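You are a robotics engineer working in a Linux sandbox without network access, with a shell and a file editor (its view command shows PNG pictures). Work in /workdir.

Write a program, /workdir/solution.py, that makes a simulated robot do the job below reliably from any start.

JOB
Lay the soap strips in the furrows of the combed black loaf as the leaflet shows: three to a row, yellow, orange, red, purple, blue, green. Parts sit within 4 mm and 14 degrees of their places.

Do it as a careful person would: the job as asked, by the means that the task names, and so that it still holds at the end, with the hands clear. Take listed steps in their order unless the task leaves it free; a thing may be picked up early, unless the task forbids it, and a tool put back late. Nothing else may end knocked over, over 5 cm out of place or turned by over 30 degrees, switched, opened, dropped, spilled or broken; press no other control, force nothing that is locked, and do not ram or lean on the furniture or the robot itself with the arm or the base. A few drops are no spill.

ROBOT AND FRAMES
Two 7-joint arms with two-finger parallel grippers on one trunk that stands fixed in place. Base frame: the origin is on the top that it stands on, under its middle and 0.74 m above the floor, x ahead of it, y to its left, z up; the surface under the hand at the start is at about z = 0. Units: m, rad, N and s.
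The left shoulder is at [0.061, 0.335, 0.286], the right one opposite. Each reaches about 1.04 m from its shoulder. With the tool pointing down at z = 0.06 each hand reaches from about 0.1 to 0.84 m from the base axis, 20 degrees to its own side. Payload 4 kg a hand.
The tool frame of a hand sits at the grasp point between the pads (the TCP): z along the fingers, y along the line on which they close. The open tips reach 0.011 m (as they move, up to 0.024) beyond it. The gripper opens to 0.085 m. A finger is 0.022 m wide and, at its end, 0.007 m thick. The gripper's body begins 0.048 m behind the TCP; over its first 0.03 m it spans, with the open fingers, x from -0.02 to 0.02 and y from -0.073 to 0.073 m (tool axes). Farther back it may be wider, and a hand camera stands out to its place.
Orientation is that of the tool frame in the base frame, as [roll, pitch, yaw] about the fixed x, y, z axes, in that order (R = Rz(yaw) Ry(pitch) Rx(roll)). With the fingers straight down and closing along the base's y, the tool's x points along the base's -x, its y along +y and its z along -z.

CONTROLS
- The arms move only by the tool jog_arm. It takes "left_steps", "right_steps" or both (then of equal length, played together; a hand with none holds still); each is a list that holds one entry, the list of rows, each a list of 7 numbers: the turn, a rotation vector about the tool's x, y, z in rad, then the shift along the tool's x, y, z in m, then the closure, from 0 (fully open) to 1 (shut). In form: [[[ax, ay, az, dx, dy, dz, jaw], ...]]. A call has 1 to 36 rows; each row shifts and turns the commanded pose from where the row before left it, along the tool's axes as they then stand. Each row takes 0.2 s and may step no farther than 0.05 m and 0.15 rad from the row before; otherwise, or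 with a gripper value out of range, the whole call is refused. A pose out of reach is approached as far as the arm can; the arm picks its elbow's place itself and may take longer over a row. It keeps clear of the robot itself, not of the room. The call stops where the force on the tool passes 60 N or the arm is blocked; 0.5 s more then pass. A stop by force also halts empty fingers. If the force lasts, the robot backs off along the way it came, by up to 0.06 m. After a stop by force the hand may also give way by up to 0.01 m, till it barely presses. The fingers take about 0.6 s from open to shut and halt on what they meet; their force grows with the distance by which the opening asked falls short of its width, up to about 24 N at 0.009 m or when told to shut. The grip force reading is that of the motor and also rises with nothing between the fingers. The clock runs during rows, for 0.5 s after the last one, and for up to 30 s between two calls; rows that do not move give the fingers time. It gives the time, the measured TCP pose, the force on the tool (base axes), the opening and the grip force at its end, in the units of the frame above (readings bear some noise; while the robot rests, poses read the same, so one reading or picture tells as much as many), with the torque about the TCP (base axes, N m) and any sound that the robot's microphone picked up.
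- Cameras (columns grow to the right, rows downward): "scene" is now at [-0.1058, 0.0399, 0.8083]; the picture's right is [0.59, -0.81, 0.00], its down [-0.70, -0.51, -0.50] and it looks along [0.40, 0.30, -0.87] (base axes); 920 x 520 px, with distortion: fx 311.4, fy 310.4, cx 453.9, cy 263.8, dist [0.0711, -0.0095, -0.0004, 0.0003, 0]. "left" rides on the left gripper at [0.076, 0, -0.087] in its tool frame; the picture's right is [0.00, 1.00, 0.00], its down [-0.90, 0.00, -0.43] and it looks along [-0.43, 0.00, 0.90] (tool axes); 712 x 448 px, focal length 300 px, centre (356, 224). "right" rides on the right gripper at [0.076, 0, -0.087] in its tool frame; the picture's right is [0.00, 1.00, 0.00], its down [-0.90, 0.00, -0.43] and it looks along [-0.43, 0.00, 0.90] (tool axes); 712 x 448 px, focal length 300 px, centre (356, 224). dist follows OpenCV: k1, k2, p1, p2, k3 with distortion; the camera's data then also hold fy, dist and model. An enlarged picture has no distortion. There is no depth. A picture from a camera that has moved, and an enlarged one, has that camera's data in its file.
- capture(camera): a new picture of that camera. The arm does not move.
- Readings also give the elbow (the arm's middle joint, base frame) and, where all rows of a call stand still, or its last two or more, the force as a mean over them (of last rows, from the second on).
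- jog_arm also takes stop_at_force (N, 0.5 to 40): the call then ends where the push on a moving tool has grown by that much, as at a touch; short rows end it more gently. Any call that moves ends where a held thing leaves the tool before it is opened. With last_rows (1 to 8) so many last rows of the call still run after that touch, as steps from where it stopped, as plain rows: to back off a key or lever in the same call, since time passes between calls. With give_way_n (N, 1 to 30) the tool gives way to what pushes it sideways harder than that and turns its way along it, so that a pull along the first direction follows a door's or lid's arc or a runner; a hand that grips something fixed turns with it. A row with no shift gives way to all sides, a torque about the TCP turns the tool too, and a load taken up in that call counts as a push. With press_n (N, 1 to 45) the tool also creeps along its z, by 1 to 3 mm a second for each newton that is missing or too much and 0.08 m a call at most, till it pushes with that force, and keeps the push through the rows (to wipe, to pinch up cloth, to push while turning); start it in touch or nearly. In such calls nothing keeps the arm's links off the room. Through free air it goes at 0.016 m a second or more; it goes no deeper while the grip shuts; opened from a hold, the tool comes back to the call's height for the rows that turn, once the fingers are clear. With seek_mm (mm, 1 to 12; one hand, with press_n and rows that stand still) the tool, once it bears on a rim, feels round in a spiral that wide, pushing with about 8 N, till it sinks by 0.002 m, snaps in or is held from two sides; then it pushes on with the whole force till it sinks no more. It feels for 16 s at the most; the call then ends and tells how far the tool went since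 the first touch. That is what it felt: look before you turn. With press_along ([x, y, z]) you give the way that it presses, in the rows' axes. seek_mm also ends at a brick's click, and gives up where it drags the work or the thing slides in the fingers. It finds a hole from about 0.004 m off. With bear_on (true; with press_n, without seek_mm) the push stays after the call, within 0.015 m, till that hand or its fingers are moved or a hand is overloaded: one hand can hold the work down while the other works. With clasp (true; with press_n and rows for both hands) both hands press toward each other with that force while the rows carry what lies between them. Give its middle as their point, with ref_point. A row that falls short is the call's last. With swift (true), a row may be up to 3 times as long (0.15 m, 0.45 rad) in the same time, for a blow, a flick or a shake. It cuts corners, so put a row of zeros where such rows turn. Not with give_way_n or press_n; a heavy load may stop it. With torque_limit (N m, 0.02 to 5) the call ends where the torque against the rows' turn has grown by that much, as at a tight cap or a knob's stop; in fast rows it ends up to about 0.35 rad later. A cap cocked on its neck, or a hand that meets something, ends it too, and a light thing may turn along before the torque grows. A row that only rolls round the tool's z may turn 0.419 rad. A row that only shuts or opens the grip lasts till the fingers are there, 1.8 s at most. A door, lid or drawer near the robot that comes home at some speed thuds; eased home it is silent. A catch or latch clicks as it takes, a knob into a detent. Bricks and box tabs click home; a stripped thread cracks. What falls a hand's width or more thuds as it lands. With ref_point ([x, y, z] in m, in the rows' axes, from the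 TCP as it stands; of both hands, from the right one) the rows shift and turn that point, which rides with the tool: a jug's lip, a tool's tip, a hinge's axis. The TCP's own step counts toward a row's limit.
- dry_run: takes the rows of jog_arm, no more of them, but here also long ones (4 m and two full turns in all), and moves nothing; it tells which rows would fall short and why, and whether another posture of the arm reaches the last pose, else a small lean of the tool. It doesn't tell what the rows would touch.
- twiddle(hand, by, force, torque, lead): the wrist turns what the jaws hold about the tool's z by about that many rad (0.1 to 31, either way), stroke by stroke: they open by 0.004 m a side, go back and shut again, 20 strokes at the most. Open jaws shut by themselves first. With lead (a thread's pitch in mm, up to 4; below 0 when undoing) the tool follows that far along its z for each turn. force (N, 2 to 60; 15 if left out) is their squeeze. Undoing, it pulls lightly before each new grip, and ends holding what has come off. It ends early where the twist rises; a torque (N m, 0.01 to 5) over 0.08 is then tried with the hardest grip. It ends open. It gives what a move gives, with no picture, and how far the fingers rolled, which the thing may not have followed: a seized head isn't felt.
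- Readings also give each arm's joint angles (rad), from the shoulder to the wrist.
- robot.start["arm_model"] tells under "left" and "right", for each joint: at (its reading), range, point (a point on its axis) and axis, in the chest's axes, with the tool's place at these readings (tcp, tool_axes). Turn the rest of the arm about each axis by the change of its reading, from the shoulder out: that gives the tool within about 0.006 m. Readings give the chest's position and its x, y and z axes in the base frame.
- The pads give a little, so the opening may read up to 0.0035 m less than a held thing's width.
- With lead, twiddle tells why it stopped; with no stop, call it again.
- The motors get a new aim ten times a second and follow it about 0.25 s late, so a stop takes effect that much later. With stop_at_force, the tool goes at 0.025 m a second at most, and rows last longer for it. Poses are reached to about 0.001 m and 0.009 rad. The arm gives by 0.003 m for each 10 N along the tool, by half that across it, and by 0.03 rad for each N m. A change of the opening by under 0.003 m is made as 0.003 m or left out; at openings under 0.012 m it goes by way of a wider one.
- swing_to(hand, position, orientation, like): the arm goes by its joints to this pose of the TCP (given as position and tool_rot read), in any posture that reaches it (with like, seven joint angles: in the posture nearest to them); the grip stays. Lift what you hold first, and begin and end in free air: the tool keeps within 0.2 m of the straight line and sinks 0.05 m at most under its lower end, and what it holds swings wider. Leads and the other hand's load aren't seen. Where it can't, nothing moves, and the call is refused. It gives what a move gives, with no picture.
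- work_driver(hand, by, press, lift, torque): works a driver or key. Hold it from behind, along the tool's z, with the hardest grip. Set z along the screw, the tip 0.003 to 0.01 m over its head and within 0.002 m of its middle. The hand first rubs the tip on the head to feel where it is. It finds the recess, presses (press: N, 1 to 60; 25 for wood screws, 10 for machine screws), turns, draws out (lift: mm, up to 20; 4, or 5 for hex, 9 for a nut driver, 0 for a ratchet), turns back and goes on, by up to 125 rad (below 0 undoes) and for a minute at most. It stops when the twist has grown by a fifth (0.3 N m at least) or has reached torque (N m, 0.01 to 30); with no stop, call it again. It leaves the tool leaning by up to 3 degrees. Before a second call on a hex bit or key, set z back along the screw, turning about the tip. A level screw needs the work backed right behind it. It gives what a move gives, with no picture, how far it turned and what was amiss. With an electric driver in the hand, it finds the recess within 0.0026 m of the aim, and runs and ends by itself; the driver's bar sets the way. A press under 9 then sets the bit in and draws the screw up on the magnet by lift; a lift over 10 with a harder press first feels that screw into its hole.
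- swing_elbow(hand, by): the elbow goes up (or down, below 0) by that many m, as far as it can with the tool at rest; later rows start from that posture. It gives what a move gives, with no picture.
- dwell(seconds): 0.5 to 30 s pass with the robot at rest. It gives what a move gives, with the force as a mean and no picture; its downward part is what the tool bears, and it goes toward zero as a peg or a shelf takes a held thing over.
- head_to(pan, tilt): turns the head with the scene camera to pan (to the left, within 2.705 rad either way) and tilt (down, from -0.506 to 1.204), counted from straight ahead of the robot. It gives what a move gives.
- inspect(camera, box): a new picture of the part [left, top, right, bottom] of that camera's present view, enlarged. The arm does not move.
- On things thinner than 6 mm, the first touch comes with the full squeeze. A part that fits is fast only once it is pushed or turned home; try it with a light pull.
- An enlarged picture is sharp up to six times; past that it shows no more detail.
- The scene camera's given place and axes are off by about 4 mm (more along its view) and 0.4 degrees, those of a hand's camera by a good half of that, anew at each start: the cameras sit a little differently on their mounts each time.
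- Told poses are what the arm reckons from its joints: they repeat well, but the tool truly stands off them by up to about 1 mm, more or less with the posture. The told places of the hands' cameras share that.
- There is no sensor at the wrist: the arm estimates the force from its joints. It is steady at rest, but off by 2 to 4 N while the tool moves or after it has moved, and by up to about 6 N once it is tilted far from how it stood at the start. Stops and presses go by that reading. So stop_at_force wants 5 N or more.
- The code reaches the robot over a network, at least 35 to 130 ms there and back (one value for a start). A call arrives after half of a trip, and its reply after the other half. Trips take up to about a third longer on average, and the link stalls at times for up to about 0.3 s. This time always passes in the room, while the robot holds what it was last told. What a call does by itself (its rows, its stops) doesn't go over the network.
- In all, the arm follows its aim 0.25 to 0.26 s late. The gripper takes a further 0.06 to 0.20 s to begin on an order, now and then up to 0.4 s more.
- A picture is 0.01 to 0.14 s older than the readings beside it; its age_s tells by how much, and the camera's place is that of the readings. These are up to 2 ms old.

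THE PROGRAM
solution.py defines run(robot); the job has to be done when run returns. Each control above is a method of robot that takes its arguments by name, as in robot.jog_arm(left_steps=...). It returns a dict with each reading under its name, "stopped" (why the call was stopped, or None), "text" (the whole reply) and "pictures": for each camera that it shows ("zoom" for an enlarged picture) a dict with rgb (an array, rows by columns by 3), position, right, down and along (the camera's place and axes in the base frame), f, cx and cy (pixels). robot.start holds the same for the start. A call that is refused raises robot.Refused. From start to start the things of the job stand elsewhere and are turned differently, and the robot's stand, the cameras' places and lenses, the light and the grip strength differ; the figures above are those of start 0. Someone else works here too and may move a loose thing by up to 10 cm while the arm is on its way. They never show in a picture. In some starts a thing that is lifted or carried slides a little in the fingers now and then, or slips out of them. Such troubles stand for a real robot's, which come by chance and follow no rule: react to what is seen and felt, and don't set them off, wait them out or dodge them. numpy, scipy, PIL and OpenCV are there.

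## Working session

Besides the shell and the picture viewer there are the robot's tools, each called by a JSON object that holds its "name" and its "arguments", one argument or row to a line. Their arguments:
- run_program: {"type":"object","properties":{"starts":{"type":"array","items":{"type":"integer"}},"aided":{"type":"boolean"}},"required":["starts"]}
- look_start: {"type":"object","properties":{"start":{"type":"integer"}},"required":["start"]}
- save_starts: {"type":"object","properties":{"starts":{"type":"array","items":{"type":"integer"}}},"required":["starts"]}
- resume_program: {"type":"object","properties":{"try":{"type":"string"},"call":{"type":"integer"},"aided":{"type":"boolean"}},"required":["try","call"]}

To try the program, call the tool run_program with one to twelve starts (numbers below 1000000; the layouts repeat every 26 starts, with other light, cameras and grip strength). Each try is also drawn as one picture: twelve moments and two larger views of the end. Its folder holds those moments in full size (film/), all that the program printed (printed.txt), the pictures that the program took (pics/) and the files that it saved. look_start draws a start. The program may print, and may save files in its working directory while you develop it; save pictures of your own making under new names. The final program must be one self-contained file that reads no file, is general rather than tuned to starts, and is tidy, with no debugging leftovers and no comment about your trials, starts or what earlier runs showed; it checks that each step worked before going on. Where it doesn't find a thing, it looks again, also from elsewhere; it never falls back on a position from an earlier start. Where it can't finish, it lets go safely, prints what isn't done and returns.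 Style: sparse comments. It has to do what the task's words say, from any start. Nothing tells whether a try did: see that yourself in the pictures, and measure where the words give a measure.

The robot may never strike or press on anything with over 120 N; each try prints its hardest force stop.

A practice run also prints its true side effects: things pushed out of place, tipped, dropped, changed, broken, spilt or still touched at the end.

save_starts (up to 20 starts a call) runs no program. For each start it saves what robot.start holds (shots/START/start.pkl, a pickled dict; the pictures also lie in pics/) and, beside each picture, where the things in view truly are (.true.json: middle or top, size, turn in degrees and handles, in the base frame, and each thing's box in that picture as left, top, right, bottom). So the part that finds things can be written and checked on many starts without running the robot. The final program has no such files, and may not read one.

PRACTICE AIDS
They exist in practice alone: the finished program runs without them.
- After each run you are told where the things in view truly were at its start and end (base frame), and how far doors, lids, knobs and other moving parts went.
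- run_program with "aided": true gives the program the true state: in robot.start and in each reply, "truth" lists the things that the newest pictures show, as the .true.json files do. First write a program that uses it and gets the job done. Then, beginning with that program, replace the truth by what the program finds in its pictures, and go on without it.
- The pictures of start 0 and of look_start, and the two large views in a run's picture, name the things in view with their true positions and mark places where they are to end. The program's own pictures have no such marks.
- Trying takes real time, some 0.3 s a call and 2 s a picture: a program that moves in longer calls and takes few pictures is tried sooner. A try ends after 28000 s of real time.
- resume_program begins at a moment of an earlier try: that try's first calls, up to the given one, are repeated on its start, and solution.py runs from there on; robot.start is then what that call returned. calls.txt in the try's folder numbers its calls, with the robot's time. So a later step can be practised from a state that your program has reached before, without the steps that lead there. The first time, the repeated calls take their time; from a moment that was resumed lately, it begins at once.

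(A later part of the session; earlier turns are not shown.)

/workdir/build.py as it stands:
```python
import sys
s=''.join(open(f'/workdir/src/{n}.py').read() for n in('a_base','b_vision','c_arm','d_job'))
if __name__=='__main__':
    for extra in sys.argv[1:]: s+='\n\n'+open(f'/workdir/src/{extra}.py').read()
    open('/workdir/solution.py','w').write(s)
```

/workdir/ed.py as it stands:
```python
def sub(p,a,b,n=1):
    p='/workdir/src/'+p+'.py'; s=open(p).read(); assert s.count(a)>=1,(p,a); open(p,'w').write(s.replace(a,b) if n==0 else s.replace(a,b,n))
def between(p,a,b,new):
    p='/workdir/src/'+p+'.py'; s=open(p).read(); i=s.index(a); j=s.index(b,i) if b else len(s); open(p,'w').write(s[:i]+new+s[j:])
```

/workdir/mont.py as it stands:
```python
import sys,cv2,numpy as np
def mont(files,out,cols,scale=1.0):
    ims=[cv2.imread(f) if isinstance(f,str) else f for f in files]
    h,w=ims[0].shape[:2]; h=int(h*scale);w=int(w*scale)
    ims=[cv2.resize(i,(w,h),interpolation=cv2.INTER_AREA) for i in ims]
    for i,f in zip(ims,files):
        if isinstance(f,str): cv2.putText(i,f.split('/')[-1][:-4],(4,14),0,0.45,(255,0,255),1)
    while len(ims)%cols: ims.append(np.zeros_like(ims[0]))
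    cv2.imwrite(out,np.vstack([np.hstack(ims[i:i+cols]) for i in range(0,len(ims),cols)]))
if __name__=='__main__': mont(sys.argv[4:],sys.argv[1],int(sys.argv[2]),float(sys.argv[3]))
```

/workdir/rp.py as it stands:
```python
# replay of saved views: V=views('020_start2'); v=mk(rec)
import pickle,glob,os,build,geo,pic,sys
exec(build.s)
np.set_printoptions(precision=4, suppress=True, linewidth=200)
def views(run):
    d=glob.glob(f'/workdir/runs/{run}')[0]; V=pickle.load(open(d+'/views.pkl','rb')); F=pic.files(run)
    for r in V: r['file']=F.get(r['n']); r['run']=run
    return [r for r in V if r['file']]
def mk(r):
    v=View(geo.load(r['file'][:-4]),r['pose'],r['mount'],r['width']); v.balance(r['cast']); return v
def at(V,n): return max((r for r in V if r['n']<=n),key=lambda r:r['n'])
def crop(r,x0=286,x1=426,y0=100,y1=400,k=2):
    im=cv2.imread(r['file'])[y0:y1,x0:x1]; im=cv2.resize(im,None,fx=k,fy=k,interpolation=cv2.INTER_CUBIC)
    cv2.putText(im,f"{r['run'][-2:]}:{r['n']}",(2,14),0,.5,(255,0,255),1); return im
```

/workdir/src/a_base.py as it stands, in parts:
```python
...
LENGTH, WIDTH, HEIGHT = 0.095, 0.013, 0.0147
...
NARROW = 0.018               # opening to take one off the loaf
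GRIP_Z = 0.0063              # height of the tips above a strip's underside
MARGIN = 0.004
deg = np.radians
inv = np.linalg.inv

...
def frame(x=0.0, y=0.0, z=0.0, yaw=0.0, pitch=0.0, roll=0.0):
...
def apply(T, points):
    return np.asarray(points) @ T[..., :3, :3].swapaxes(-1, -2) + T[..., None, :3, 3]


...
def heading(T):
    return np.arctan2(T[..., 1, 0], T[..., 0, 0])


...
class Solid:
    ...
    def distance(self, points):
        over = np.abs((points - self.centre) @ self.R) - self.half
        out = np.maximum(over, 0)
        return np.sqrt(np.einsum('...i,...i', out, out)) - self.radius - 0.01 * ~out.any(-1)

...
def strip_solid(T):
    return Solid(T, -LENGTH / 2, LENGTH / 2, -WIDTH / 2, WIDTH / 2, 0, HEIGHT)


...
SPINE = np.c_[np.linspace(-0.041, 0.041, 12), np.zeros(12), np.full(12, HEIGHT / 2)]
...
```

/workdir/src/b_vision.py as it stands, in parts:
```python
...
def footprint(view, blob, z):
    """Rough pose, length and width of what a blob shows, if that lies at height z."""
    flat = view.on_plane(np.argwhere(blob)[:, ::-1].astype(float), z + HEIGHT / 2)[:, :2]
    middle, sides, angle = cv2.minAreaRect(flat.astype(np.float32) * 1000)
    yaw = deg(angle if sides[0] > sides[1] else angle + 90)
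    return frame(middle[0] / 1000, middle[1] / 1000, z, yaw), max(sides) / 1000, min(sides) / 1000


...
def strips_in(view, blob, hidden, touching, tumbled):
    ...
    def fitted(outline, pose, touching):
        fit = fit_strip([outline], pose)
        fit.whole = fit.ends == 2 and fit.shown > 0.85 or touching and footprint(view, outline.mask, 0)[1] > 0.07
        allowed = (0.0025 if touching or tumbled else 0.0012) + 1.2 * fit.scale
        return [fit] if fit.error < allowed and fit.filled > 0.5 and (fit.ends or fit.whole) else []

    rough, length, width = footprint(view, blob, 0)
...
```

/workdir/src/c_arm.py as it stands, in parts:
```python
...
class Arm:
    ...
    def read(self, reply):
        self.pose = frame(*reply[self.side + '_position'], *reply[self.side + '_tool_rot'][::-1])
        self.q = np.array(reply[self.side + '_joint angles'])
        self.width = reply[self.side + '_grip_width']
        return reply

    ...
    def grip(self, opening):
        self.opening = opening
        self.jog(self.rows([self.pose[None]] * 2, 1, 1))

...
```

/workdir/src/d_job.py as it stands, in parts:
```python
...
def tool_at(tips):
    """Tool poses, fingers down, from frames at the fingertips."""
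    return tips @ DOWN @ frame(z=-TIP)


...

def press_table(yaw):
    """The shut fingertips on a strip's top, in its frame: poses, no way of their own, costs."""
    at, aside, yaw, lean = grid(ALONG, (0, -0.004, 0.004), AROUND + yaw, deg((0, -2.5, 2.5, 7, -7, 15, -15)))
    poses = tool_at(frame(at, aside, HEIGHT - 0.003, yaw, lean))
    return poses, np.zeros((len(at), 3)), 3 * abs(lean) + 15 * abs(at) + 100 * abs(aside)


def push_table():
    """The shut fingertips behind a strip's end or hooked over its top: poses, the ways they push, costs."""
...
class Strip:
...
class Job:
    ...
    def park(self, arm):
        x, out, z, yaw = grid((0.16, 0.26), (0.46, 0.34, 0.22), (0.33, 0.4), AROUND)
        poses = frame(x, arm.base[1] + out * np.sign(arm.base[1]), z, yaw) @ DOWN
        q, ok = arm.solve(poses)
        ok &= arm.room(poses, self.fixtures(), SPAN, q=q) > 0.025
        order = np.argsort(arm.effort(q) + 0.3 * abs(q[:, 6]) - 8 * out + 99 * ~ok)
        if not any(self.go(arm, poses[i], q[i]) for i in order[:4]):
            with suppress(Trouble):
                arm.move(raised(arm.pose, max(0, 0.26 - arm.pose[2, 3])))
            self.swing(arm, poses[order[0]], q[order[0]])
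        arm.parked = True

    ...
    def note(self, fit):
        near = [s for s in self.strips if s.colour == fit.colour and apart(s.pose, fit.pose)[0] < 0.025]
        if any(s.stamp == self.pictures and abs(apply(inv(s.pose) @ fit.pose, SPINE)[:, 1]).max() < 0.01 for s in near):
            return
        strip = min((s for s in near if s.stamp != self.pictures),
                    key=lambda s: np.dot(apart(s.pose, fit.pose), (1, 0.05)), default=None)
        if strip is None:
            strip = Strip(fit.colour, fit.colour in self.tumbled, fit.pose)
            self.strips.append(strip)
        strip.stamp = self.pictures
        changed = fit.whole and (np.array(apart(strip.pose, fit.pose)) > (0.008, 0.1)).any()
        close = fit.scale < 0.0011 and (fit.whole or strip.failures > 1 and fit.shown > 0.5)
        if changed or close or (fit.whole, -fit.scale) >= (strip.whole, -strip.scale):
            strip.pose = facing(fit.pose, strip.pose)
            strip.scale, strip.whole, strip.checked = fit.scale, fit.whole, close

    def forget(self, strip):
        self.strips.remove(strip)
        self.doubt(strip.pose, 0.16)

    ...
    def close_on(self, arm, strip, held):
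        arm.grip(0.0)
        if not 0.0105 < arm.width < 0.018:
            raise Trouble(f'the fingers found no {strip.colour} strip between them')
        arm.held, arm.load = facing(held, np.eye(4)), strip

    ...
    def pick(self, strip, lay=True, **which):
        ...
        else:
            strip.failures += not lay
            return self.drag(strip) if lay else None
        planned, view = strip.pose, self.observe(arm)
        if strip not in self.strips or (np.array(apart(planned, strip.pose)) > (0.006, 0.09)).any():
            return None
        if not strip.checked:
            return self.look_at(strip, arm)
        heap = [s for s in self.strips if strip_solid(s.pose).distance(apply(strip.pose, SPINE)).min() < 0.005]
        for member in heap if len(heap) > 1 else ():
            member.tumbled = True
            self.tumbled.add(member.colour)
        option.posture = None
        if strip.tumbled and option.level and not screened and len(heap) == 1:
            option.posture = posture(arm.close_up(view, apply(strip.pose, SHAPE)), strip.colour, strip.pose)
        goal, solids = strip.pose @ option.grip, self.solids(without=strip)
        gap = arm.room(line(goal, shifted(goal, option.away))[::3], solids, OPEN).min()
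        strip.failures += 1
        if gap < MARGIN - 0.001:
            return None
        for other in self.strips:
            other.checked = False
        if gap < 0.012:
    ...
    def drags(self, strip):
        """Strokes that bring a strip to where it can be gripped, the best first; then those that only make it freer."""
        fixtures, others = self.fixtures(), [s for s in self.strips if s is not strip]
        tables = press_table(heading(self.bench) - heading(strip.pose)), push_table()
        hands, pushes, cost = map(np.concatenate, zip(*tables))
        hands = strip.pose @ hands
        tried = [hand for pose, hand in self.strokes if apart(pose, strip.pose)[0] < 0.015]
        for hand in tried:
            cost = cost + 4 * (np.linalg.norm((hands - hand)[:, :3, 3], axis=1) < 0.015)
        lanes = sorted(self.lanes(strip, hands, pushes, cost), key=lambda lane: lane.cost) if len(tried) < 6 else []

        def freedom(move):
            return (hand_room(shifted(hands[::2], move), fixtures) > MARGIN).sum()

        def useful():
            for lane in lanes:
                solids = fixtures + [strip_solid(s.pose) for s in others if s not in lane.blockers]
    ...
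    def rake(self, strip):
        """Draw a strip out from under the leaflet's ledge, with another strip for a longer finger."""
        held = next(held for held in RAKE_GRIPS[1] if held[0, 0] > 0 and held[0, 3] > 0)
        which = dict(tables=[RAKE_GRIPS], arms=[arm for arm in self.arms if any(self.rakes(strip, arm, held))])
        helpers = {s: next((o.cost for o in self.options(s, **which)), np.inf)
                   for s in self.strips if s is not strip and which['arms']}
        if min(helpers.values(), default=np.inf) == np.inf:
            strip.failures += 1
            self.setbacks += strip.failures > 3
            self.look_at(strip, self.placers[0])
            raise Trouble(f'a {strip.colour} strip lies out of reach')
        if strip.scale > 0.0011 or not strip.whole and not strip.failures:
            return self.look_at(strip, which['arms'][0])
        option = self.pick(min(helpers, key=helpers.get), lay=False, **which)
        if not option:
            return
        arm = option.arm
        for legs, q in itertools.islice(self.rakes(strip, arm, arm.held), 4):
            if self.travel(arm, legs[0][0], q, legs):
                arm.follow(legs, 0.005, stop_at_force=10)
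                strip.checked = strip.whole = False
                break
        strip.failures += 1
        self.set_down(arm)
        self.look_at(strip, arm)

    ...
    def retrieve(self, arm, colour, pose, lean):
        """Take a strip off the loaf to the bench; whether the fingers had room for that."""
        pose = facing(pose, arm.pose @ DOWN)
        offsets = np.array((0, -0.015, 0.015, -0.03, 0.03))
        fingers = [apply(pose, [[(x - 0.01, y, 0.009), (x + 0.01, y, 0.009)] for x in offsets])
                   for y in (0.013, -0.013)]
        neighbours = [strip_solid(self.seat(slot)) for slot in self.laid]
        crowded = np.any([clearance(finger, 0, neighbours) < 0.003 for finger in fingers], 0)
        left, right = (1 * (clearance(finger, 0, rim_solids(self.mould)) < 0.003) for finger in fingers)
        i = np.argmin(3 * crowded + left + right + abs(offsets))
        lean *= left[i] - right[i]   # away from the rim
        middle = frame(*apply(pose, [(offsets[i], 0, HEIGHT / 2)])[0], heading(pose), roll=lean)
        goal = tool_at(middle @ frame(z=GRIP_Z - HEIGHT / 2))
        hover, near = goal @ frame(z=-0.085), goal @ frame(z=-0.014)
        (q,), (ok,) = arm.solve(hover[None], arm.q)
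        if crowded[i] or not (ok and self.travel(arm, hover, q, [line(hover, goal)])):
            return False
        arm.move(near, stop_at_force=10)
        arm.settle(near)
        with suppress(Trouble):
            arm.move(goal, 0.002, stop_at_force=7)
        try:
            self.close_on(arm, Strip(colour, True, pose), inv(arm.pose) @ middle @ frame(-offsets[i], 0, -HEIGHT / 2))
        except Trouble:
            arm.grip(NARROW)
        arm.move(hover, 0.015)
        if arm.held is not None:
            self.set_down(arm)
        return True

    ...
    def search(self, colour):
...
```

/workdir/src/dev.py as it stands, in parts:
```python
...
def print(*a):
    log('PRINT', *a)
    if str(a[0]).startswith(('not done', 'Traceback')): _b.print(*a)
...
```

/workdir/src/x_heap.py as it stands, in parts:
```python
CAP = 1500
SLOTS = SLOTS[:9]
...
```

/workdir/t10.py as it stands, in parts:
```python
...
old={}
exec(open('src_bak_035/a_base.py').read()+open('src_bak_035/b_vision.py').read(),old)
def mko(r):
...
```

```bash
cd /workdir && cat > e9.py <<'E'
from ed import *
sub('b_vision','''        fit.whole = fit.ends == 2 and fit.shown > 0.85 or touching and footprint(view, outline.mask, 0)[1] > 0.07
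        allowed = (0.0025 if touching or tumbled else 0.0012) + 1.2 * fit.scale
        return [fit] if fit.error < allowed and fit.filled > 0.5 and (fit.ends or fit.whole) else []
''','''        mostly = touching and footprint(view, outline.mask, 0)[1] > 0.07
        fit.whole = fit.ends == 2 and fit.shown > 0.85 or mostly and fit.scale < FINE
        allowed = (0.0025 if touching or tumbled else 0.0012) + 1.2 * fit.scale
        return [fit] if fit.error < allowed and fit.filled > 0.5 and (fit.ends or mostly) else []
''')
sub('a_base','''MARGIN = 0.004
''','''MARGIN = 0.004
FINE = 0.0011                # metres a pixel at which a strip is seen well enough to grip it
''')
sub('d_job','fit.scale < 0.0011','fit.scale < FINE')
sub('d_job','strip.scale > 0.0011','strip.scale > FINE')
sub('d_job','''        arm.grip(0.0)
        if not 0.0105 < arm.width < 0.018:
            raise''','''        opening = arm.opening
        arm.grip(0.0)
        if not 0.0105 < arm.width < 0.018:
            arm.grip(max(opening, arm.width + 0.004))
            raise''')
sub('d_job','''        try:
            self.close_on(arm, Strip(colour, True, pose), inv(arm.pose) @ middle @ frame(-offsets[i], 0, -HEIGHT / 2))
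        except Trouble:
            arm.grip(NARROW)
''','''        with suppress(Trouble):
            self.close_on(arm, Strip(colour, True, pose), inv(arm.pose) @ middle @ frame(-offsets[i], 0, -HEIGHT / 2))
''')
E
python e9.py; grep -v "SOUND\|ends \|   known\|dry:" runs/036_start6/log.txt | cut -c1-170 | tail -75
```

```text
[ 646 1184.4] PRINT a red strip lies out of reach
[ 646 1184.4] recover
[ 649 1187.8] pick red(0.256,0.221,179)
[ 649 1187.8] drag red(0.256,0.221,179)
[ 649 1187.8] rake red(0.256,0.221,179)
[ 649 1187.8] look_at red(0.256,0.221,179) left
[ 652 1190.7]   rake TROUBLE a red strip lies out of reach
[ 652 1190.7]   drag TROUBLE a red strip lies out of reach
[ 652 1190.7]   pick TROUBLE a red strip lies out of reach
[ 652 1190.7] PRINT a red strip lies out of reach
[ 652 1190.7] recover
[ 655 1194.0] forget blue(0.260,0.235,178)
[ 655 1194.0] tidy_loaf
[ 661 1200.1] drag blue(0.262,0.237,177)
[ 661 1200.1] look_at blue(0.262,0.237,177) left
[ 664 1216.3] drag blue(0.261,0.235,178)
[ 673 1249.8] forget blue(0.261,0.275,178)
[ 673 1249.8] drag blue(0.261,0.242,179)
[ 673 1249.8] park left
[ 685 1290.3] forget blue(0.241,0.276,179)
[ 685 1290.3] drag blue(0.261,0.246,179)
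[ 693 1317.7] drag blue(0.260,0.246,179)
[ 701 1342.2] drag blue(0.260,0.246,179)
[ 709 1369.3] drag blue(0.261,0.246,179)
[ 717 1397.1] drag blue(0.261,0.246,179)
[ 717 1397.1] rake blue(0.261,0.246,179)
[ 717 1397.1] look_at blue(0.261,0.246,179) left
[ 717 1397.1] park right
[ 723 1411.4]   rake TROUBLE a blue strip lies out of reach
[ 723 1411.4]   drag TROUBLE a blue strip lies out of reach
[ 723 1411.4] PRINT a blue strip lies out of reach
[ 723 1411.4] recover
[ 726 1414.8] drag blue(0.261,0.247,179)
[ 726 1414.8] rake blue(0.261,0.247,179)
[ 726 1414.8] look_at blue(0.261,0.247,179) left
[ 729 1417.1]   rake TROUBLE a blue strip lies out of reach
[ 729 1417.1]   drag TROUBLE a blue strip lies out of reach
[ 729 1417.1] PRINT a blue strip lies out of reach
[ 729 1417.1] recover
[ 732 1420.5] drag blue(0.261,0.247,179)
[ 732 1420.5] rake blue(0.261,0.247,179)
[ 732 1420.5] look_at blue(0.261,0.247,179) left
[ 735 1422.4]   rake TROUBLE a blue strip lies out of reach
[ 735 1422.4]   drag TROUBLE a blue strip lies out of reach
[ 735 1422.4] PRINT a blue strip lies out of reach
[ 735 1422.4] recover
[ 738 1425.8] drag blue(0.260,0.247,179)
[ 738 1425.8] rake blue(0.260,0.247,179)
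[ 738 1425.8] look_at blue(0.260,0.247,179) left
[ 741 1428.4]   rake TROUBLE a blue strip lies out of reach
[ 741 1428.4]   drag TROUBLE a blue strip lies out of reach
[ 741 1428.4] PRINT a blue strip lies out of reach
[ 741 1428.4] recover
[ 744 1431.8] pick red(0.257,0.219,178)
[ 744 1431.8] drag red(0.257,0.219,178)
[ 744 1431.8] rake red(0.257,0.219,178)
[ 744 1431.8] look_at red(0.257,0.219,178) left
[ 747 1435.1]   rake TROUBLE a red strip lies out of reach
[ 747 1435.1]   drag TROUBLE a red strip lies out of reach
[ 747 1435.1]   pick TROUBLE a red strip lies out of reach
[ 747 1435.1] PRINT a red strip lies out of reach
[ 747 1435.1] recover
[ 750 1438.5] pick red(0.257,0.220,178)
[ 750 1438.5] drag red(0.257,0.220,178)
[ 750 1438.5] rake red(0.257,0.220,178)
[ 750 1438.5] look_at red(0.257,0.220,178) left
[ 753 1440.9]   rake TROUBLE a red strip lies out of reach
[ 753 1440.9]   drag TROUBLE a red strip lies out of reach
[ 753 1440.9]   pick TROUBLE a red strip lies out of reach
[ 753 1440.9] PRINT a red strip lies out of reach
[ 753 1440.9] recover
[ 756 1444.3] tidy_loaf
[ 762 1451.1] park left
[ 764 1459.2] PRINT not done: red strip 3 is not in its furrow
[ 764 1459.2] END {'dry_run': 157, 'jog_arm': 393, 'capture': 190, 'dwell': 12, 'inspect': 12} cpu 487
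```

```bash
cd /workdir && cat > t9.py <<'E'
from rp import *
import mont
V=views('036_start6')
L=open('runs/036_start6/log.txt').read().split('\n')
ns=[int(l[1:5]) for l in L if re.search(r'\] drag (red|blue)',l)] if (re:=__import__('re')) else 0
last=None
for r in V:
    if r['n']<400: continue
    s=[(t['name'][:3],*np.round(np.array(t['centre'])*1000).astype(int).tolist(),t['yaw'],t.get('tilt')) for t in r['truth'] if np.linalg.norm(np.array(t['centre'][:2])-(.26,.23))<.045]
    if s!=last and len(s)>1: print(r['n'],s); last=s
C=open('runs/036_start6/calls.txt').read().split('\n')
print(*[c[:160] for c in C[692:702]],sep='\n')
mont.mont([at(V,n)['file'] for n in (664,668,673,696,701,709)],'t.png',3,0.8)
E
python t9.py; grep "drag\|STOP" runs/036_start6/log.txt | grep -v TROUBLE | cut -c1-60 | awk '{printf "%s | ", $0}' | cut -c1-2500
```

```text
400 [('ora', 264, 189, 7, -15.0, 0), ('red', 267, 199, 20, -157.0, 23), ('blu', 261, 234, 7, -4.0, 0)]
411 [('ora', 264, 188, 7, -14.0, 0), ('red', 269, 206, 17, -165.0, 21), ('blu', 261, 234, 7, -4.0, 0)]
468 [('red', 269, 194, 16, -154.0, 16), ('blu', 261, 234, 7, -4.0, 0)]
486 [('red', 265, 215, 6, -178.0, 90), ('blu', 261, 234, 7, -3.0, 0)]
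575 [('red', 265, 211, 8, -178.0, 54), ('blu', 261, 234, 7, -3.0, 0)]
583 [('red', 265, 217, 6, -180.0, 90), ('blu', 261, 234, 7, -3.0, 0)]
591 [('red', 264, 217, 6, -180.0, 90), ('blu', 261, 234, 7, -3.0, 0)]
602 [('red', 256, 221, 6, 179.0, 90), ('blu', 261, 235, 7, -2.0, 0)]
613 [('red', 256, 221, 6, 178.0, 90), ('blu', 261, 235, 7, -2.0, 0)]
629 [('red', 256, 220, 6, 178.0, 90), ('blu', 261, 235, 7, -2.0, 0)]
673 [('red', 256, 220, 6, 178.0, 90), ('blu', 261, 242, 8, -1.0, 54)]
685 [('red', 256, 220, 6, 178.0, 90), ('blu', 261, 247, 6, -1.0, 90)]
693 [('red', 256, 220, 6, 178.0, 90), ('blu', 261, 248, 6, -1.0, 90)]
693 1317.8 s capture
694 1330.6 s dry_run
695 1331.5 s jog_arm
696 1331.6 s capture
697 1333.0 s jog_arm
698 1337.4 s jog_arm
699 1340.0 s jog_arm
700 1342.2 s jog_arm
701 1342.2 s capture
702 1354.7 s dry_run
[  79  116.7] drag red(0.501,0.005,93) | [  84  133.4] drag red(0.501,0.004,93) | [  93  161.2] drag blue(0.261,0.233,176) | [  96  178.9] drag yellow(0.355,0.340,-102) | [ 349  508.3] drag orange(0.264,0.189,163) | [ 352  522.8] drag orange(0.263,0.188,165) | [ 355  537.0] drag orange(0.263,0.189,163) | [ 373  565.4] drag orange(0.264,0.189,163) | [ 379  584.1] drag orange(0.261,0.194,163) | [ 382  599.6] drag orange(0.264,0.190,162) | [ 385  613.5] drag orange(0.264,0.188,165) | [ 397  635.6] drag orange(0.263,0.185,169) | [ 403  651.1] drag orange(0.263,0.189,164) | [ 411  676.4] drag orange(0.262,0.191,163) | [ 414  689.9] drag orange(0.263,0.189,163) | [ 450  754.6] drag orange(0.264,0.188,164) | [ 453  771.1] drag orange(0.264,0.190,163) | [ 456  785.6] drag orange(0.264,0.190,162) | [ 459  802.4] drag orange(0.263,0.190,163) | [ 564  960.3] drag red(0.264,0.214,3) | [ 567  973.4] drag red(0.264,0.216,2) | [ 575  999.7] drag red(0.264,0.210,3)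 | [ 583 1021.4] drag red(0.264,0.217,1) | [ 594 1046.5] drag red(0.264,0.217,0) | [ 602 1070.4] drag red(0.256,0.221,180) | [ 605 1086.3] drag red(0.256,0.220,179) | [ 621 1130.4] drag red(0.256,0.219,179) | [ 629 1158.6] drag red(0.256,0.219,179) | [ 637 1174.8] drag red(0.256,0.220,178) | [ 643 1182.3] drag red(0.256,0.221,179) | [ 649 1187.8] drag red(0.256,0.221,179) | [ 661 1200.1] drag blue(0.262,0.237,177) | [ 664 1216.3] drag blue(0.261,0.235,178) | [ 673 1249.8] drag blue(0.261,0.242,179) | [ 685 1290.3] drag blue(0.261,0.246,179) | [ 693 1317.7] drag blue(0.260,0.246,179) | [ 701 1342.2] drag blue(0.260,0.246,179) | [ 709 1369.3] drag blue(0.261,0.246,179) | [ 717 1397.1] drag blue(0.261,0.246,179) | [ 726 1414.8] drag blue(0.261,0.247,179) | [ 732 1420.5] drag blue(0.261,0.247,179) | [ 738 1425.8] drag blue(0.260,0.247,179) | [ 744 1431.8] drag red(0.257,0.219,178) | [ 750 1438.5] drag red(0.257,0.220,178) | 
```

View /workdir/t.png

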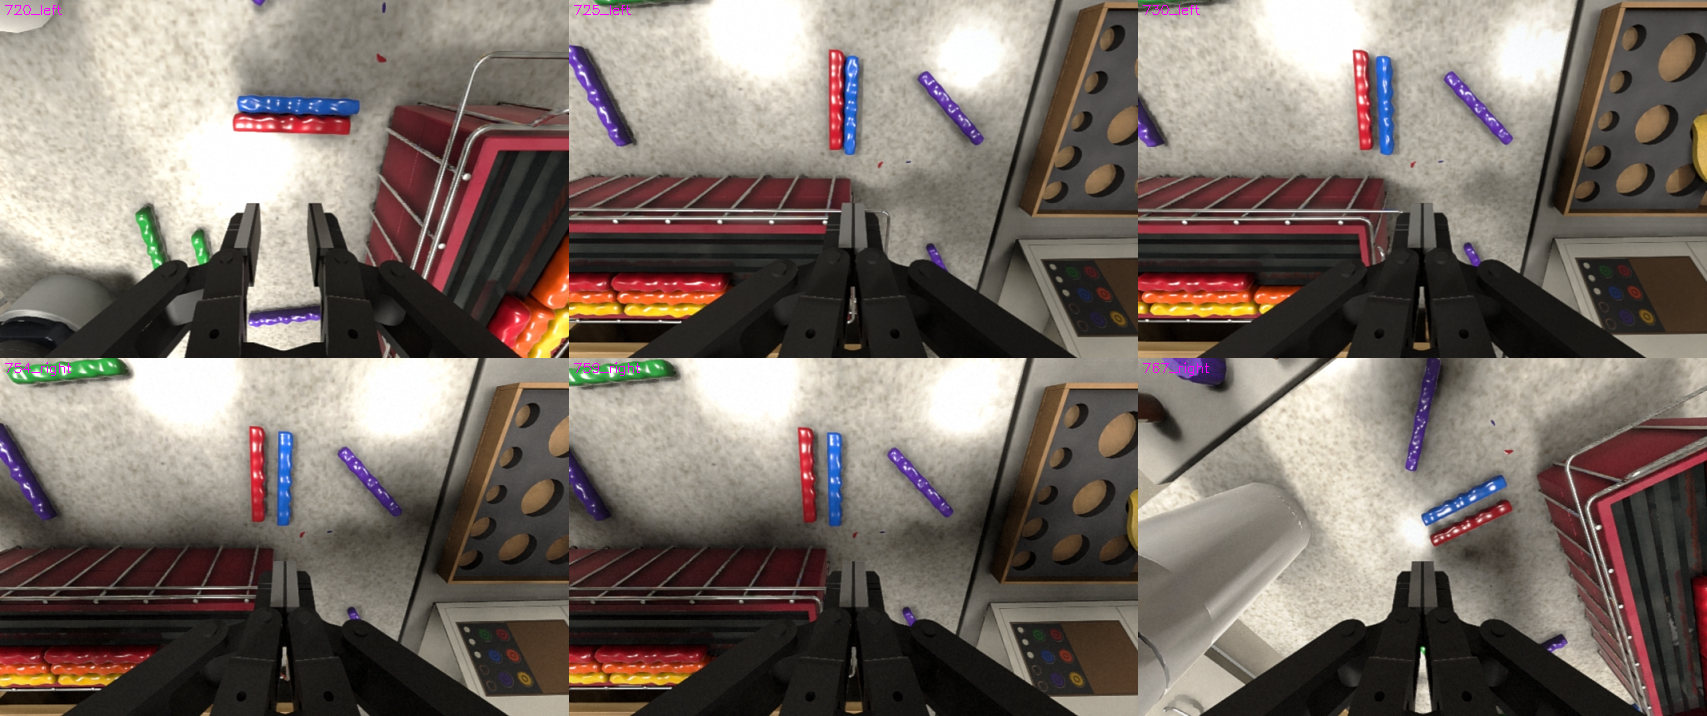

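```bash
cd /workdir && cat > e10.py <<'E'
from ed import *
sub('d_job','def press_table(yaw):','def press_table(yaw, height):')
sub('d_job','poses = tool_at(frame(at, aside, HEIGHT - 0.003, yaw, lean))','poses = tool_at(frame(at, aside, height - 0.003, yaw, lean))')
sub('d_job','''        tables = press_table(heading(self.bench) - heading(strip.pose)), push_table()
        hands, pushes, cost = map(np.concatenate, zip(*tables))
''','''        presses = press_table(heading(self.bench) - heading(strip.pose), WIDTH if strip.tumbled else HEIGHT)
        hands, pushes, cost = map(np.concatenate, zip(presses, push_table()))
''')
sub('d_job','''        for hand in tried:
''','''        if tried or strip.tumbled or len(self.heap(strip)) > 1:
            cost = cost + 5 * ~pushes.any(1)
        for hand in tried:
''')
sub('d_job','''        heap = [s for s in self.strips if strip_solid(s.pose).distance(apply(strip.pose, SPINE)).min() < 0.005]
        for member in heap if len(heap) > 1 else ():
            member.tumbled = True
            self.tumbled.add(member.colour)
        option.posture = None
        if strip.tumbled and option.level and not screened and len(heap) == 1:
''','''        option.posture, heaped = None, self.heaped(strip)
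        if strip.tumbled and option.level and not (screened or heaped):
''')
sub('d_job','''        if tried or strip.tumbled or len(self.heap(strip)) > 1:
''','''        if self.heaped(strip) or strip.tumbled or tried:
''')
sub('d_job','''    def forget(self, strip):
''','''    def heaped(self, strip):
        """Whether a strip lies over or under another; if so, any of them may tumble."""
        heap = [s for s in self.strips if strip_solid(s.pose).distance(apply(strip.pose, SPINE)).min() < 0.005]
        for member in heap if len(heap) > 1 else ():
            member.tumbled = True
            self.tumbled.add(member.colour)
        return len(heap) > 1

    def forget(self, strip):
''')
E
python e10.py; sed -i 's/^CAP = 1500/CAP = 1900/' src/x_heap.py; python build.py dev x_heap
```

```text
(no output)
```

{"name": "run_program", "arguments": {
  "starts": [0,6,12,15,18,21],
  "aided": true
}}

```text
start 0: the program ran to its end; ended at 1901 s after 1366 calls; force stops 0; side effects: none; picture: runs/037_start0/film.png
truly, at the start (base frame, m): yellow soap strip middle [0.269, 0.417, 0.007], turned -41.0 degrees; yellow soap strip middle [0.281, 0.745, 0.007], turned 127.0 degrees; yellow soap strip middle [0.118, 0.621, 0.007], turned -65.0 degrees; orange soap strip middle [0.391, 0.706, 0.007], turned -23.0 degrees; orange soap strip middle [0.244, 0.329, 0.007], turned 19.0 degrees; orange soap strip middle [0.153, 0.162, 0.007], turned 151.0 degrees; red soap strip middle [0.239, 0.245, 0.007], turned 19.0 degrees; red soap strip middle [0.23, 0.536, 0.007], turned 4.0 degrees; red soap strip middle [0.49, 0.424, 0.007], turned -67.0 degrees; purple soap strip middle [0.054, 0.66, 0.007], turned -81.0 degrees; purple soap strip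 middle [0.443, 0.789, 0.007], turned -1.0 degrees; blue soap strip middle [0.265, 0.581, 0.007], turned 0.0 degrees; blue soap strip middle [0.166, 0.263, 0.007], turned -85.0 degrees; blue soap strip middle [0.38, 0.231, 0.007], turned 105.0 degrees; green soap strip middle [0.281, 0.148, 0.007], turned 7.0 degrees; green soap strip middle [0.263, 0.648, 0.007], turned -10.0 degrees
truly, at the end (base frame, m): yellow soap strip middle [0.426, 0.578, 0.099], turned -90.0 degrees; yellow soap strip middle [0.426, 0.383, 0.099], turned 90.0 degrees; yellow soap strip middle [0.426, 0.481, 0.099], turned -90.0 degrees; orange soap strip middle [0.411, 0.384, 0.099], turned -90.0 degrees; orange soap strip middle [0.411, 0.48, 0.099], turned -90.0 degrees; orange soap strip middle [0.256, 0.298, 0.008], turned -5.0 degrees; red soap strip middle [0.396, 0.384, 0.099], turned 90.0 degrees; red soap strip middle [0.397, 0.578, 0.099], turned 90.0 degrees; red soap strip middle [0.396, 0.481, 0.099], turned -90.0 degrees; purple soap strip middle [0.054, 0.66, 0.007], turned -81.0 degrees; blue soap strip middle [0.265, 0.581, 0.007], turned 0.0 degrees; blue soap strip middle [0.448, 0.214, 0.007], turned -90.0 degrees; blue soap strip middle [0.38, 0.231, 0.007], turned 105.0 degrees; green soap strip middle [0.281, 0.148, 0.007], turned 7.0 degrees; green soap strip middle [0.263, 0.648, 0.007], turned -10.0 degrees; green soap strip middle [0.221, 0.494, 0.007], turned -4.0 degrees
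not done: CAP

start 6: the program ran to its end; ended at 1040 s after 721 calls; force stops 0; side effects: none; picture: runs/037_start6/film.png
truly, at the start (base frame, m): yellow soap strip middle [0.253, 0.028, 0.007], turned -2.0 degrees; yellow soap strip middle [0.103, 0.207, 0.007], turned -84.0 degrees; yellow soap strip middle [0.369, 0.328, 0.007], turned 136.0 degrees; orange soap strip middle [0.264, 0.189, 0.007], turned -15.0 degrees; orange soap strip middle [0.268, -0.077, 0.007], turned 24.0 degrees; orange soap strip middle [0.375, -0.163, 0.007], turned 171.0 degrees; red soap strip middle [0.125, -0.082, 0.007], turned 24.0 degrees; red soap strip middle [0.254, 0.089, 0.007], turned 15.0 degrees; red soap strip middle [0.501, 0.005, 0.007], turned -86.0 degrees; purple soap strip middle [0.262, 0.336, 0.007], turned 46.0 degrees; purple soap strip middle [0.473, 0.359, 0.007], turned -151.0 degrees; purple soap strip middle [0.253, -0.013, 0.007], turned 9.0 degrees; blue soap strip middle [0.261, 0.234, 0.007], turned -4.0 degrees; blue soap strip middle [0.321, -0.246, 0.007], turned 22.0 degrees; blue soap strip middle [0.531, -0.238, 0.007], turned 121.0 degrees; green soap strip middle [0.179, -0.168, 0.007], turned 144.0 degrees
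truly, at the end (base frame, m): yellow soap strip middle [0.426, -0.016, 0.099], turned 90.0 degrees; yellow soap strip middle [0.426, 0.18, 0.099], turned 90.0 degrees; yellow soap strip middle [0.426, 0.083, 0.099], turned 90.0 degrees; orange soap strip middle [0.411, 0.18, 0.099], turned 90.0 degrees; orange soap strip middle [0.411, -0.018, 0.099], turned 90.0 degrees; orange soap strip middle [0.411, 0.08, 0.099], turned 90.0 degrees; red soap strip middle [0.396, -0.016, 0.099], turned 90.0 degrees; red soap strip middle [0.397, 0.081, 0.099], turned 90.0 degrees; red soap strip middle [0.396, 0.177, 0.099], turned -89.0 degrees; purple soap strip middle [0.262, 0.336, 0.007], turned 46.0 degrees; purple soap strip middle [0.473, 0.359, 0.007], turned -151.0 degrees; purple soap strip middle [0.253, -0.013, 0.007], turned 9.0 degrees; blue soap strip middle [0.261, 0.234, 0.007], turned -4.0 degrees; blue soap strip middle [0.321, -0.246, 0.007], turned 22.0 degrees; blue soap strip middle [0.531, -0.238, 0.007], turned 121.0 degrees; green soap strip middle [0.179, -0.168, 0.007], turned 144.0 degrees

start 12: the program ran to its end; ended at 693 s after 422 calls; force stops 0; side effects: none; picture: runs/037_start12/film.png
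truly, at the start (base frame, m): yellow soap strip middle [0.166, 0.307, 0.007], turned 101.0 degrees; yellow soap strip middle [0.1, 0.529, 0.007], turned -170.0 degrees; yellow soap strip middle [0.379, 0.517, 0.007], turned 3.0 degrees; orange soap strip middle [0.034, 0.114, 0.007], turned 76.0 degrees; orange soap strip middle [0.454, 0.045, 0.007], turned -13.0 degrees; red soap strip middle [0.107, 0.035, 0.007], turned 44.0 degrees; red soap strip middle [0.185, 0.187, 0.007], turned -9.0 degrees; purple soap strip middle [0.255, 0.578, 0.007], turned 6.0 degrees; purple soap strip middle [0.367, 0.565, 0.007], turned -168.0 degrees; purple soap strip middle [0.263, 0.249, 0.007], turned 33.0 degrees; blue soap strip middle [0.261, 0.425, 0.007], turned -3.0 degrees; blue soap strip middle [0.273, 0.116, 0.007], turned 97.0 degrees; blue soap strip middle [0.359, -0.028, 0.007], turned -35.0 degrees; green soap strip middle [0.213, 0.061, 0.007], turned 125.0 degrees; green soap strip middle [0.256, 0.493, 0.007], turned 6.0 degrees; green soap strip middle [0.255, 0.358, 0.007], turned 4.0 degrees
truly, at the end (base frame, m): yellow soap strip middle [0.426, 0.282, 0.099], turned -90.0 degrees; yellow soap strip middle [0.427, 0.182, 0.099], turned 90.0 degrees; yellow soap strip middle [0.426, 0.378, 0.099], turned 90.0 degrees; orange soap strip middle [0.411, 0.184, 0.099], turned -90.0 degrees; orange soap strip middle [0.411, 0.281, 0.099], turned 89.0 degrees; orange soap strip middle [0.411, 0.378, 0.099], turned 90.0 degrees; red soap strip middle [0.397, 0.182, 0.099], turned -90.0 degrees; red soap strip middle [0.396, 0.379, 0.099], turned -90.0 degrees; red soap strip middle [0.397, 0.281, 0.099], turned -90.0 degrees; purple soap strip middle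 [0.255, 0.578, 0.007], turned 6.0 degrees; purple soap strip middle [0.367, 0.565, 0.007], turned -168.0 degrees; purple soap strip middle [0.263, 0.249, 0.007], turned 33.0 degrees; blue soap strip middle [0.261, 0.425, 0.007], turned -3.0 degrees; blue soap strip middle [0.273, 0.116, 0.007], turned 97.0 degrees; blue soap strip middle [0.359, -0.028, 0.007], turned -35.0 degrees; green soap strip middle [0.213, 0.061, 0.007], turned 125.0 degrees

start 15: the program ran to its end; ended at 1201 s after 744 calls; force stops 0; side effects: none; picture: runs/037_start15/film.png
truly, at the start (base frame, m): yellow soap strip middle [0.248, 0.211, 0.007], turned 0.0 degrees; yellow soap strip middle [0.455, 0.41, 0.007], turned -166.0 degrees; orange soap strip middle [0.247, 0.325, 0.007], turned -9.0 degrees; orange soap strip middle [0.101, 0.224, 0.007], turned 80.0 degrees; orange soap strip middle [0.388, -0.048, 0.007], turned 10.0 degrees; red soap strip middle [0.268, -0.065, 0.007], turned -156.0 degrees; red soap strip middle [0.233, 0.249, 0.007], turned 174.0 degrees; red soap strip middle [0.468, -0.151, 0.007], turned -165.0 degrees; purple soap strip middle [0.22, 0.462, 0.007], turned -81.0 degrees; purple soap strip middle [0.402, 0.47, 0.007], turned -176.0 degrees; purple soap strip middle [0.179, 0.143, 0.007], turned 38.0 degrees; blue soap strip middle [0.249, 0.29, 0.007], turned 0.0 degrees; blue soap strip middle [0.203, 0.016, 0.007], turned 32.0 degrees; blue soap strip middle [0.504, -0.065, 0.007], turned 5.0 degrees; green soap strip middle [0.206, -0.174, 0.007], turned -128.0 degrees; green soap strip middle [0.305, 0.425, 0.007], turned 7.0 degrees
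truly, at the end (base frame, m): yellow soap strip middle [0.426, 0.182, 0.099], turned -90.0 degrees; yellow soap strip middle [0.426, 0.279, 0.099], turned -89.0 degrees; yellow soap strip middle [0.426, 0.084, 0.099], turned 90.0 degrees; orange soap strip middle [0.411, 0.181, 0.099], turned 91.0 degrees; orange soap strip middle [0.411, 0.082, 0.099], turned -90.0 degrees; orange soap strip middle [0.411, 0.279, 0.099], turned 90.0 degrees; red soap strip middle [0.396, 0.278, 0.099], turned -90.0 degrees; red soap strip middle [0.397, 0.081, 0.099], turned -90.0 degrees; red soap strip middle [0.397, 0.179, 0.099], turned 90.0 degrees; purple soap strip middle [0.22, 0.462, 0.007], turned -81.0 degrees; purple soap strip middle [0.402, 0.47, 0.007], turned -176.0 degrees; purple soap strip middle [0.179, 0.143, 0.007], turned 38.0 degrees; blue soap strip middle [0.298, -0.118, 0.007], turned 150.0 degrees; blue soap strip middle [0.203, 0.016, 0.007], turned 32.0 degrees; blue soap strip middle [0.504, -0.065, 0.007], turned 5.0 degrees; green soap strip middle [0.206, -0.174, 0.007], turned -128.0 degrees

start 18: the program ran to its end; ended at 768 s after 523 calls; force stops 0; side effects: none; picture: runs/037_start18/film.png
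truly, at the start (base frame, m): yellow soap strip middle [0.258, 0.121, 0.007], turned -32.0 degrees; yellow soap strip middle [0.428, 0.395, 0.007], turned 1.0 degrees; orange soap strip middle [0.255, 0.34, 0.007], turned -8.0 degrees; orange soap strip middle [0.16, -0.064, 0.007], turned -2.0 degrees; orange soap strip middle [0.519, -0.111, 0.007], turned -95.0 degrees; red soap strip middle [0.325, -0.038, 0.007], turned -13.0 degrees; red soap strip middle [0.257, 0.232, 0.007], turned 175.0 degrees; red soap strip middle [0.153, -0.19, 0.007], turned -177.0 degrees; purple soap strip middle [0.258, 0.45, 0.007], turned 21.0 degrees; purple soap strip middle [0.492, 0.478, 0.007], turned -140.0 degrees; purple soap strip middle [0.146, 0.024, 0.007], turned 75.0 degrees; blue soap strip middle [0.105, 0.194, 0.007], turned -79.0 degrees; blue soap strip middle [0.375, -0.147, 0.007], turned -161.0 degrees; blue soap strip middle [0.367, -0.104, 0.007], turned 0.0 degrees; green soap strip middle [0.177, -0.113, 0.007], turned -168.0 degrees; green soap strip middle [0.272, 0.4, 0.007], turned -5.0 degrees
truly, at the end (base frame, m): yellow soap strip middle [0.426, 0.083, 0.099], turned 89.0 degrees; yellow soap strip middle [0.426, 0.181, 0.099], turned 90.0 degrees; yellow soap strip middle [0.426, 0.278, 0.099], turned -90.0 degrees; orange soap strip middle [0.411, 0.181, 0.099], turned -90.0 degrees; orange soap strip middle [0.411, 0.278, 0.099], turned -90.0 degrees; orange soap strip middle [0.412, 0.081, 0.099], turned -90.0 degrees; red soap strip middle [0.396, 0.278, 0.099], turned 90.0 degrees; red soap strip middle [0.396, 0.082, 0.099], turned -90.0 degrees; red soap strip middle [0.396, 0.18, 0.099], turned -89.0 degrees; purple soap strip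 middle [0.258, 0.45, 0.007], turned 21.0 degrees; purple soap strip middle [0.492, 0.478, 0.007], turned -140.0 degrees; purple soap strip middle [0.146, 0.024, 0.007], turned 75.0 degrees; blue soap strip middle [0.105, 0.194, 0.007], turned -79.0 degrees; blue soap strip middle [0.375, -0.147, 0.007], turned -161.0 degrees; blue soap strip middle [0.367, -0.104, 0.007], turned 0.0 degrees; green soap strip middle [0.177, -0.113, 0.007], turned -168.0 degrees

start 21: the program ran to its end; ended at 1457 s after 655 calls; force stops 0; side effects: none; picture: runs/037_start21/film.png
truly, at the start (base frame, m): yellow soap strip middle [0.231, 0.454, 0.007], turned -5.0 degrees; yellow soap strip middle [0.061, 0.677, 0.007], turned 32.0 degrees; yellow soap strip middle [0.457, 0.724, 0.007], turned -6.0 degrees; orange soap strip middle [0.228, 0.633, 0.007], turned 13.0 degrees; orange soap strip middle [0.233, 0.332, 0.007], turned 4.0 degrees; orange soap strip middle [0.382, 0.233, 0.007], turned -178.0 degrees; red soap strip middle [0.489, 0.185, 0.007], turned 142.0 degrees; red soap strip middle [0.149, 0.538, 0.007], turned -173.0 degrees; red soap strip middle [0.221, 0.368, 0.007], turned 0.0 degrees; purple soap strip middle [0.48, 0.535, 0.007], turned 92.0 degrees; purple soap strip middle [0.287, 0.747, 0.007], turned -47.0 degrees; purple soap strip middle [0.119, 0.477, 0.007], turned 33.0 degrees; blue soap strip middle [0.262, 0.592, 0.007], turned 2.0 degrees; blue soap strip middle [0.198, 0.28, 0.007], turned -2.0 degrees; blue soap strip middle [0.291, 0.194, 0.007], turned -97.0 degrees; green soap strip middle [0.195, 0.115, 0.007], turned -136.0 degrees
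truly, at the end (base frame, m): yellow soap strip middle [0.426, 0.578, 0.099], turned -89.0 degrees; yellow soap strip middle [0.426, 0.481, 0.099], turned -90.0 degrees; yellow soap strip middle [0.426, 0.383, 0.099], turned -89.0 degrees; orange soap strip middle [0.411, 0.383, 0.099], turned -90.0 degrees; orange soap strip middle [0.412, 0.579, 0.099], turned 90.0 degrees; orange soap strip middle [0.411, 0.482, 0.099], turned 90.0 degrees; red soap strip middle [0.396, 0.385, 0.099], turned 90.0 degrees; red soap strip middle [0.396, 0.481, 0.099], turned 90.0 degrees; red soap strip middle [0.397, 0.58, 0.099], turned 90.0 degrees; purple soap strip middle [0.478, 0.302, 0.007], turned 92.0 degrees; purple soap strip middle [0.287, 0.747, 0.007], turned -47.0 degrees; purple soap strip middle [0.119, 0.477, 0.007], turned 33.0 degrees; blue soap strip middle [0.48, 0.182, 0.007], turned -150.0 degrees; blue soap strip middle [0.388, 0.211, 0.007], turned 0.0 degrees; blue soap strip middle [0.291, 0.194, 0.007], turned -97.0 degrees; green soap strip middle [0.195, 0.115, 0.007], turned -136.0 degrees
```

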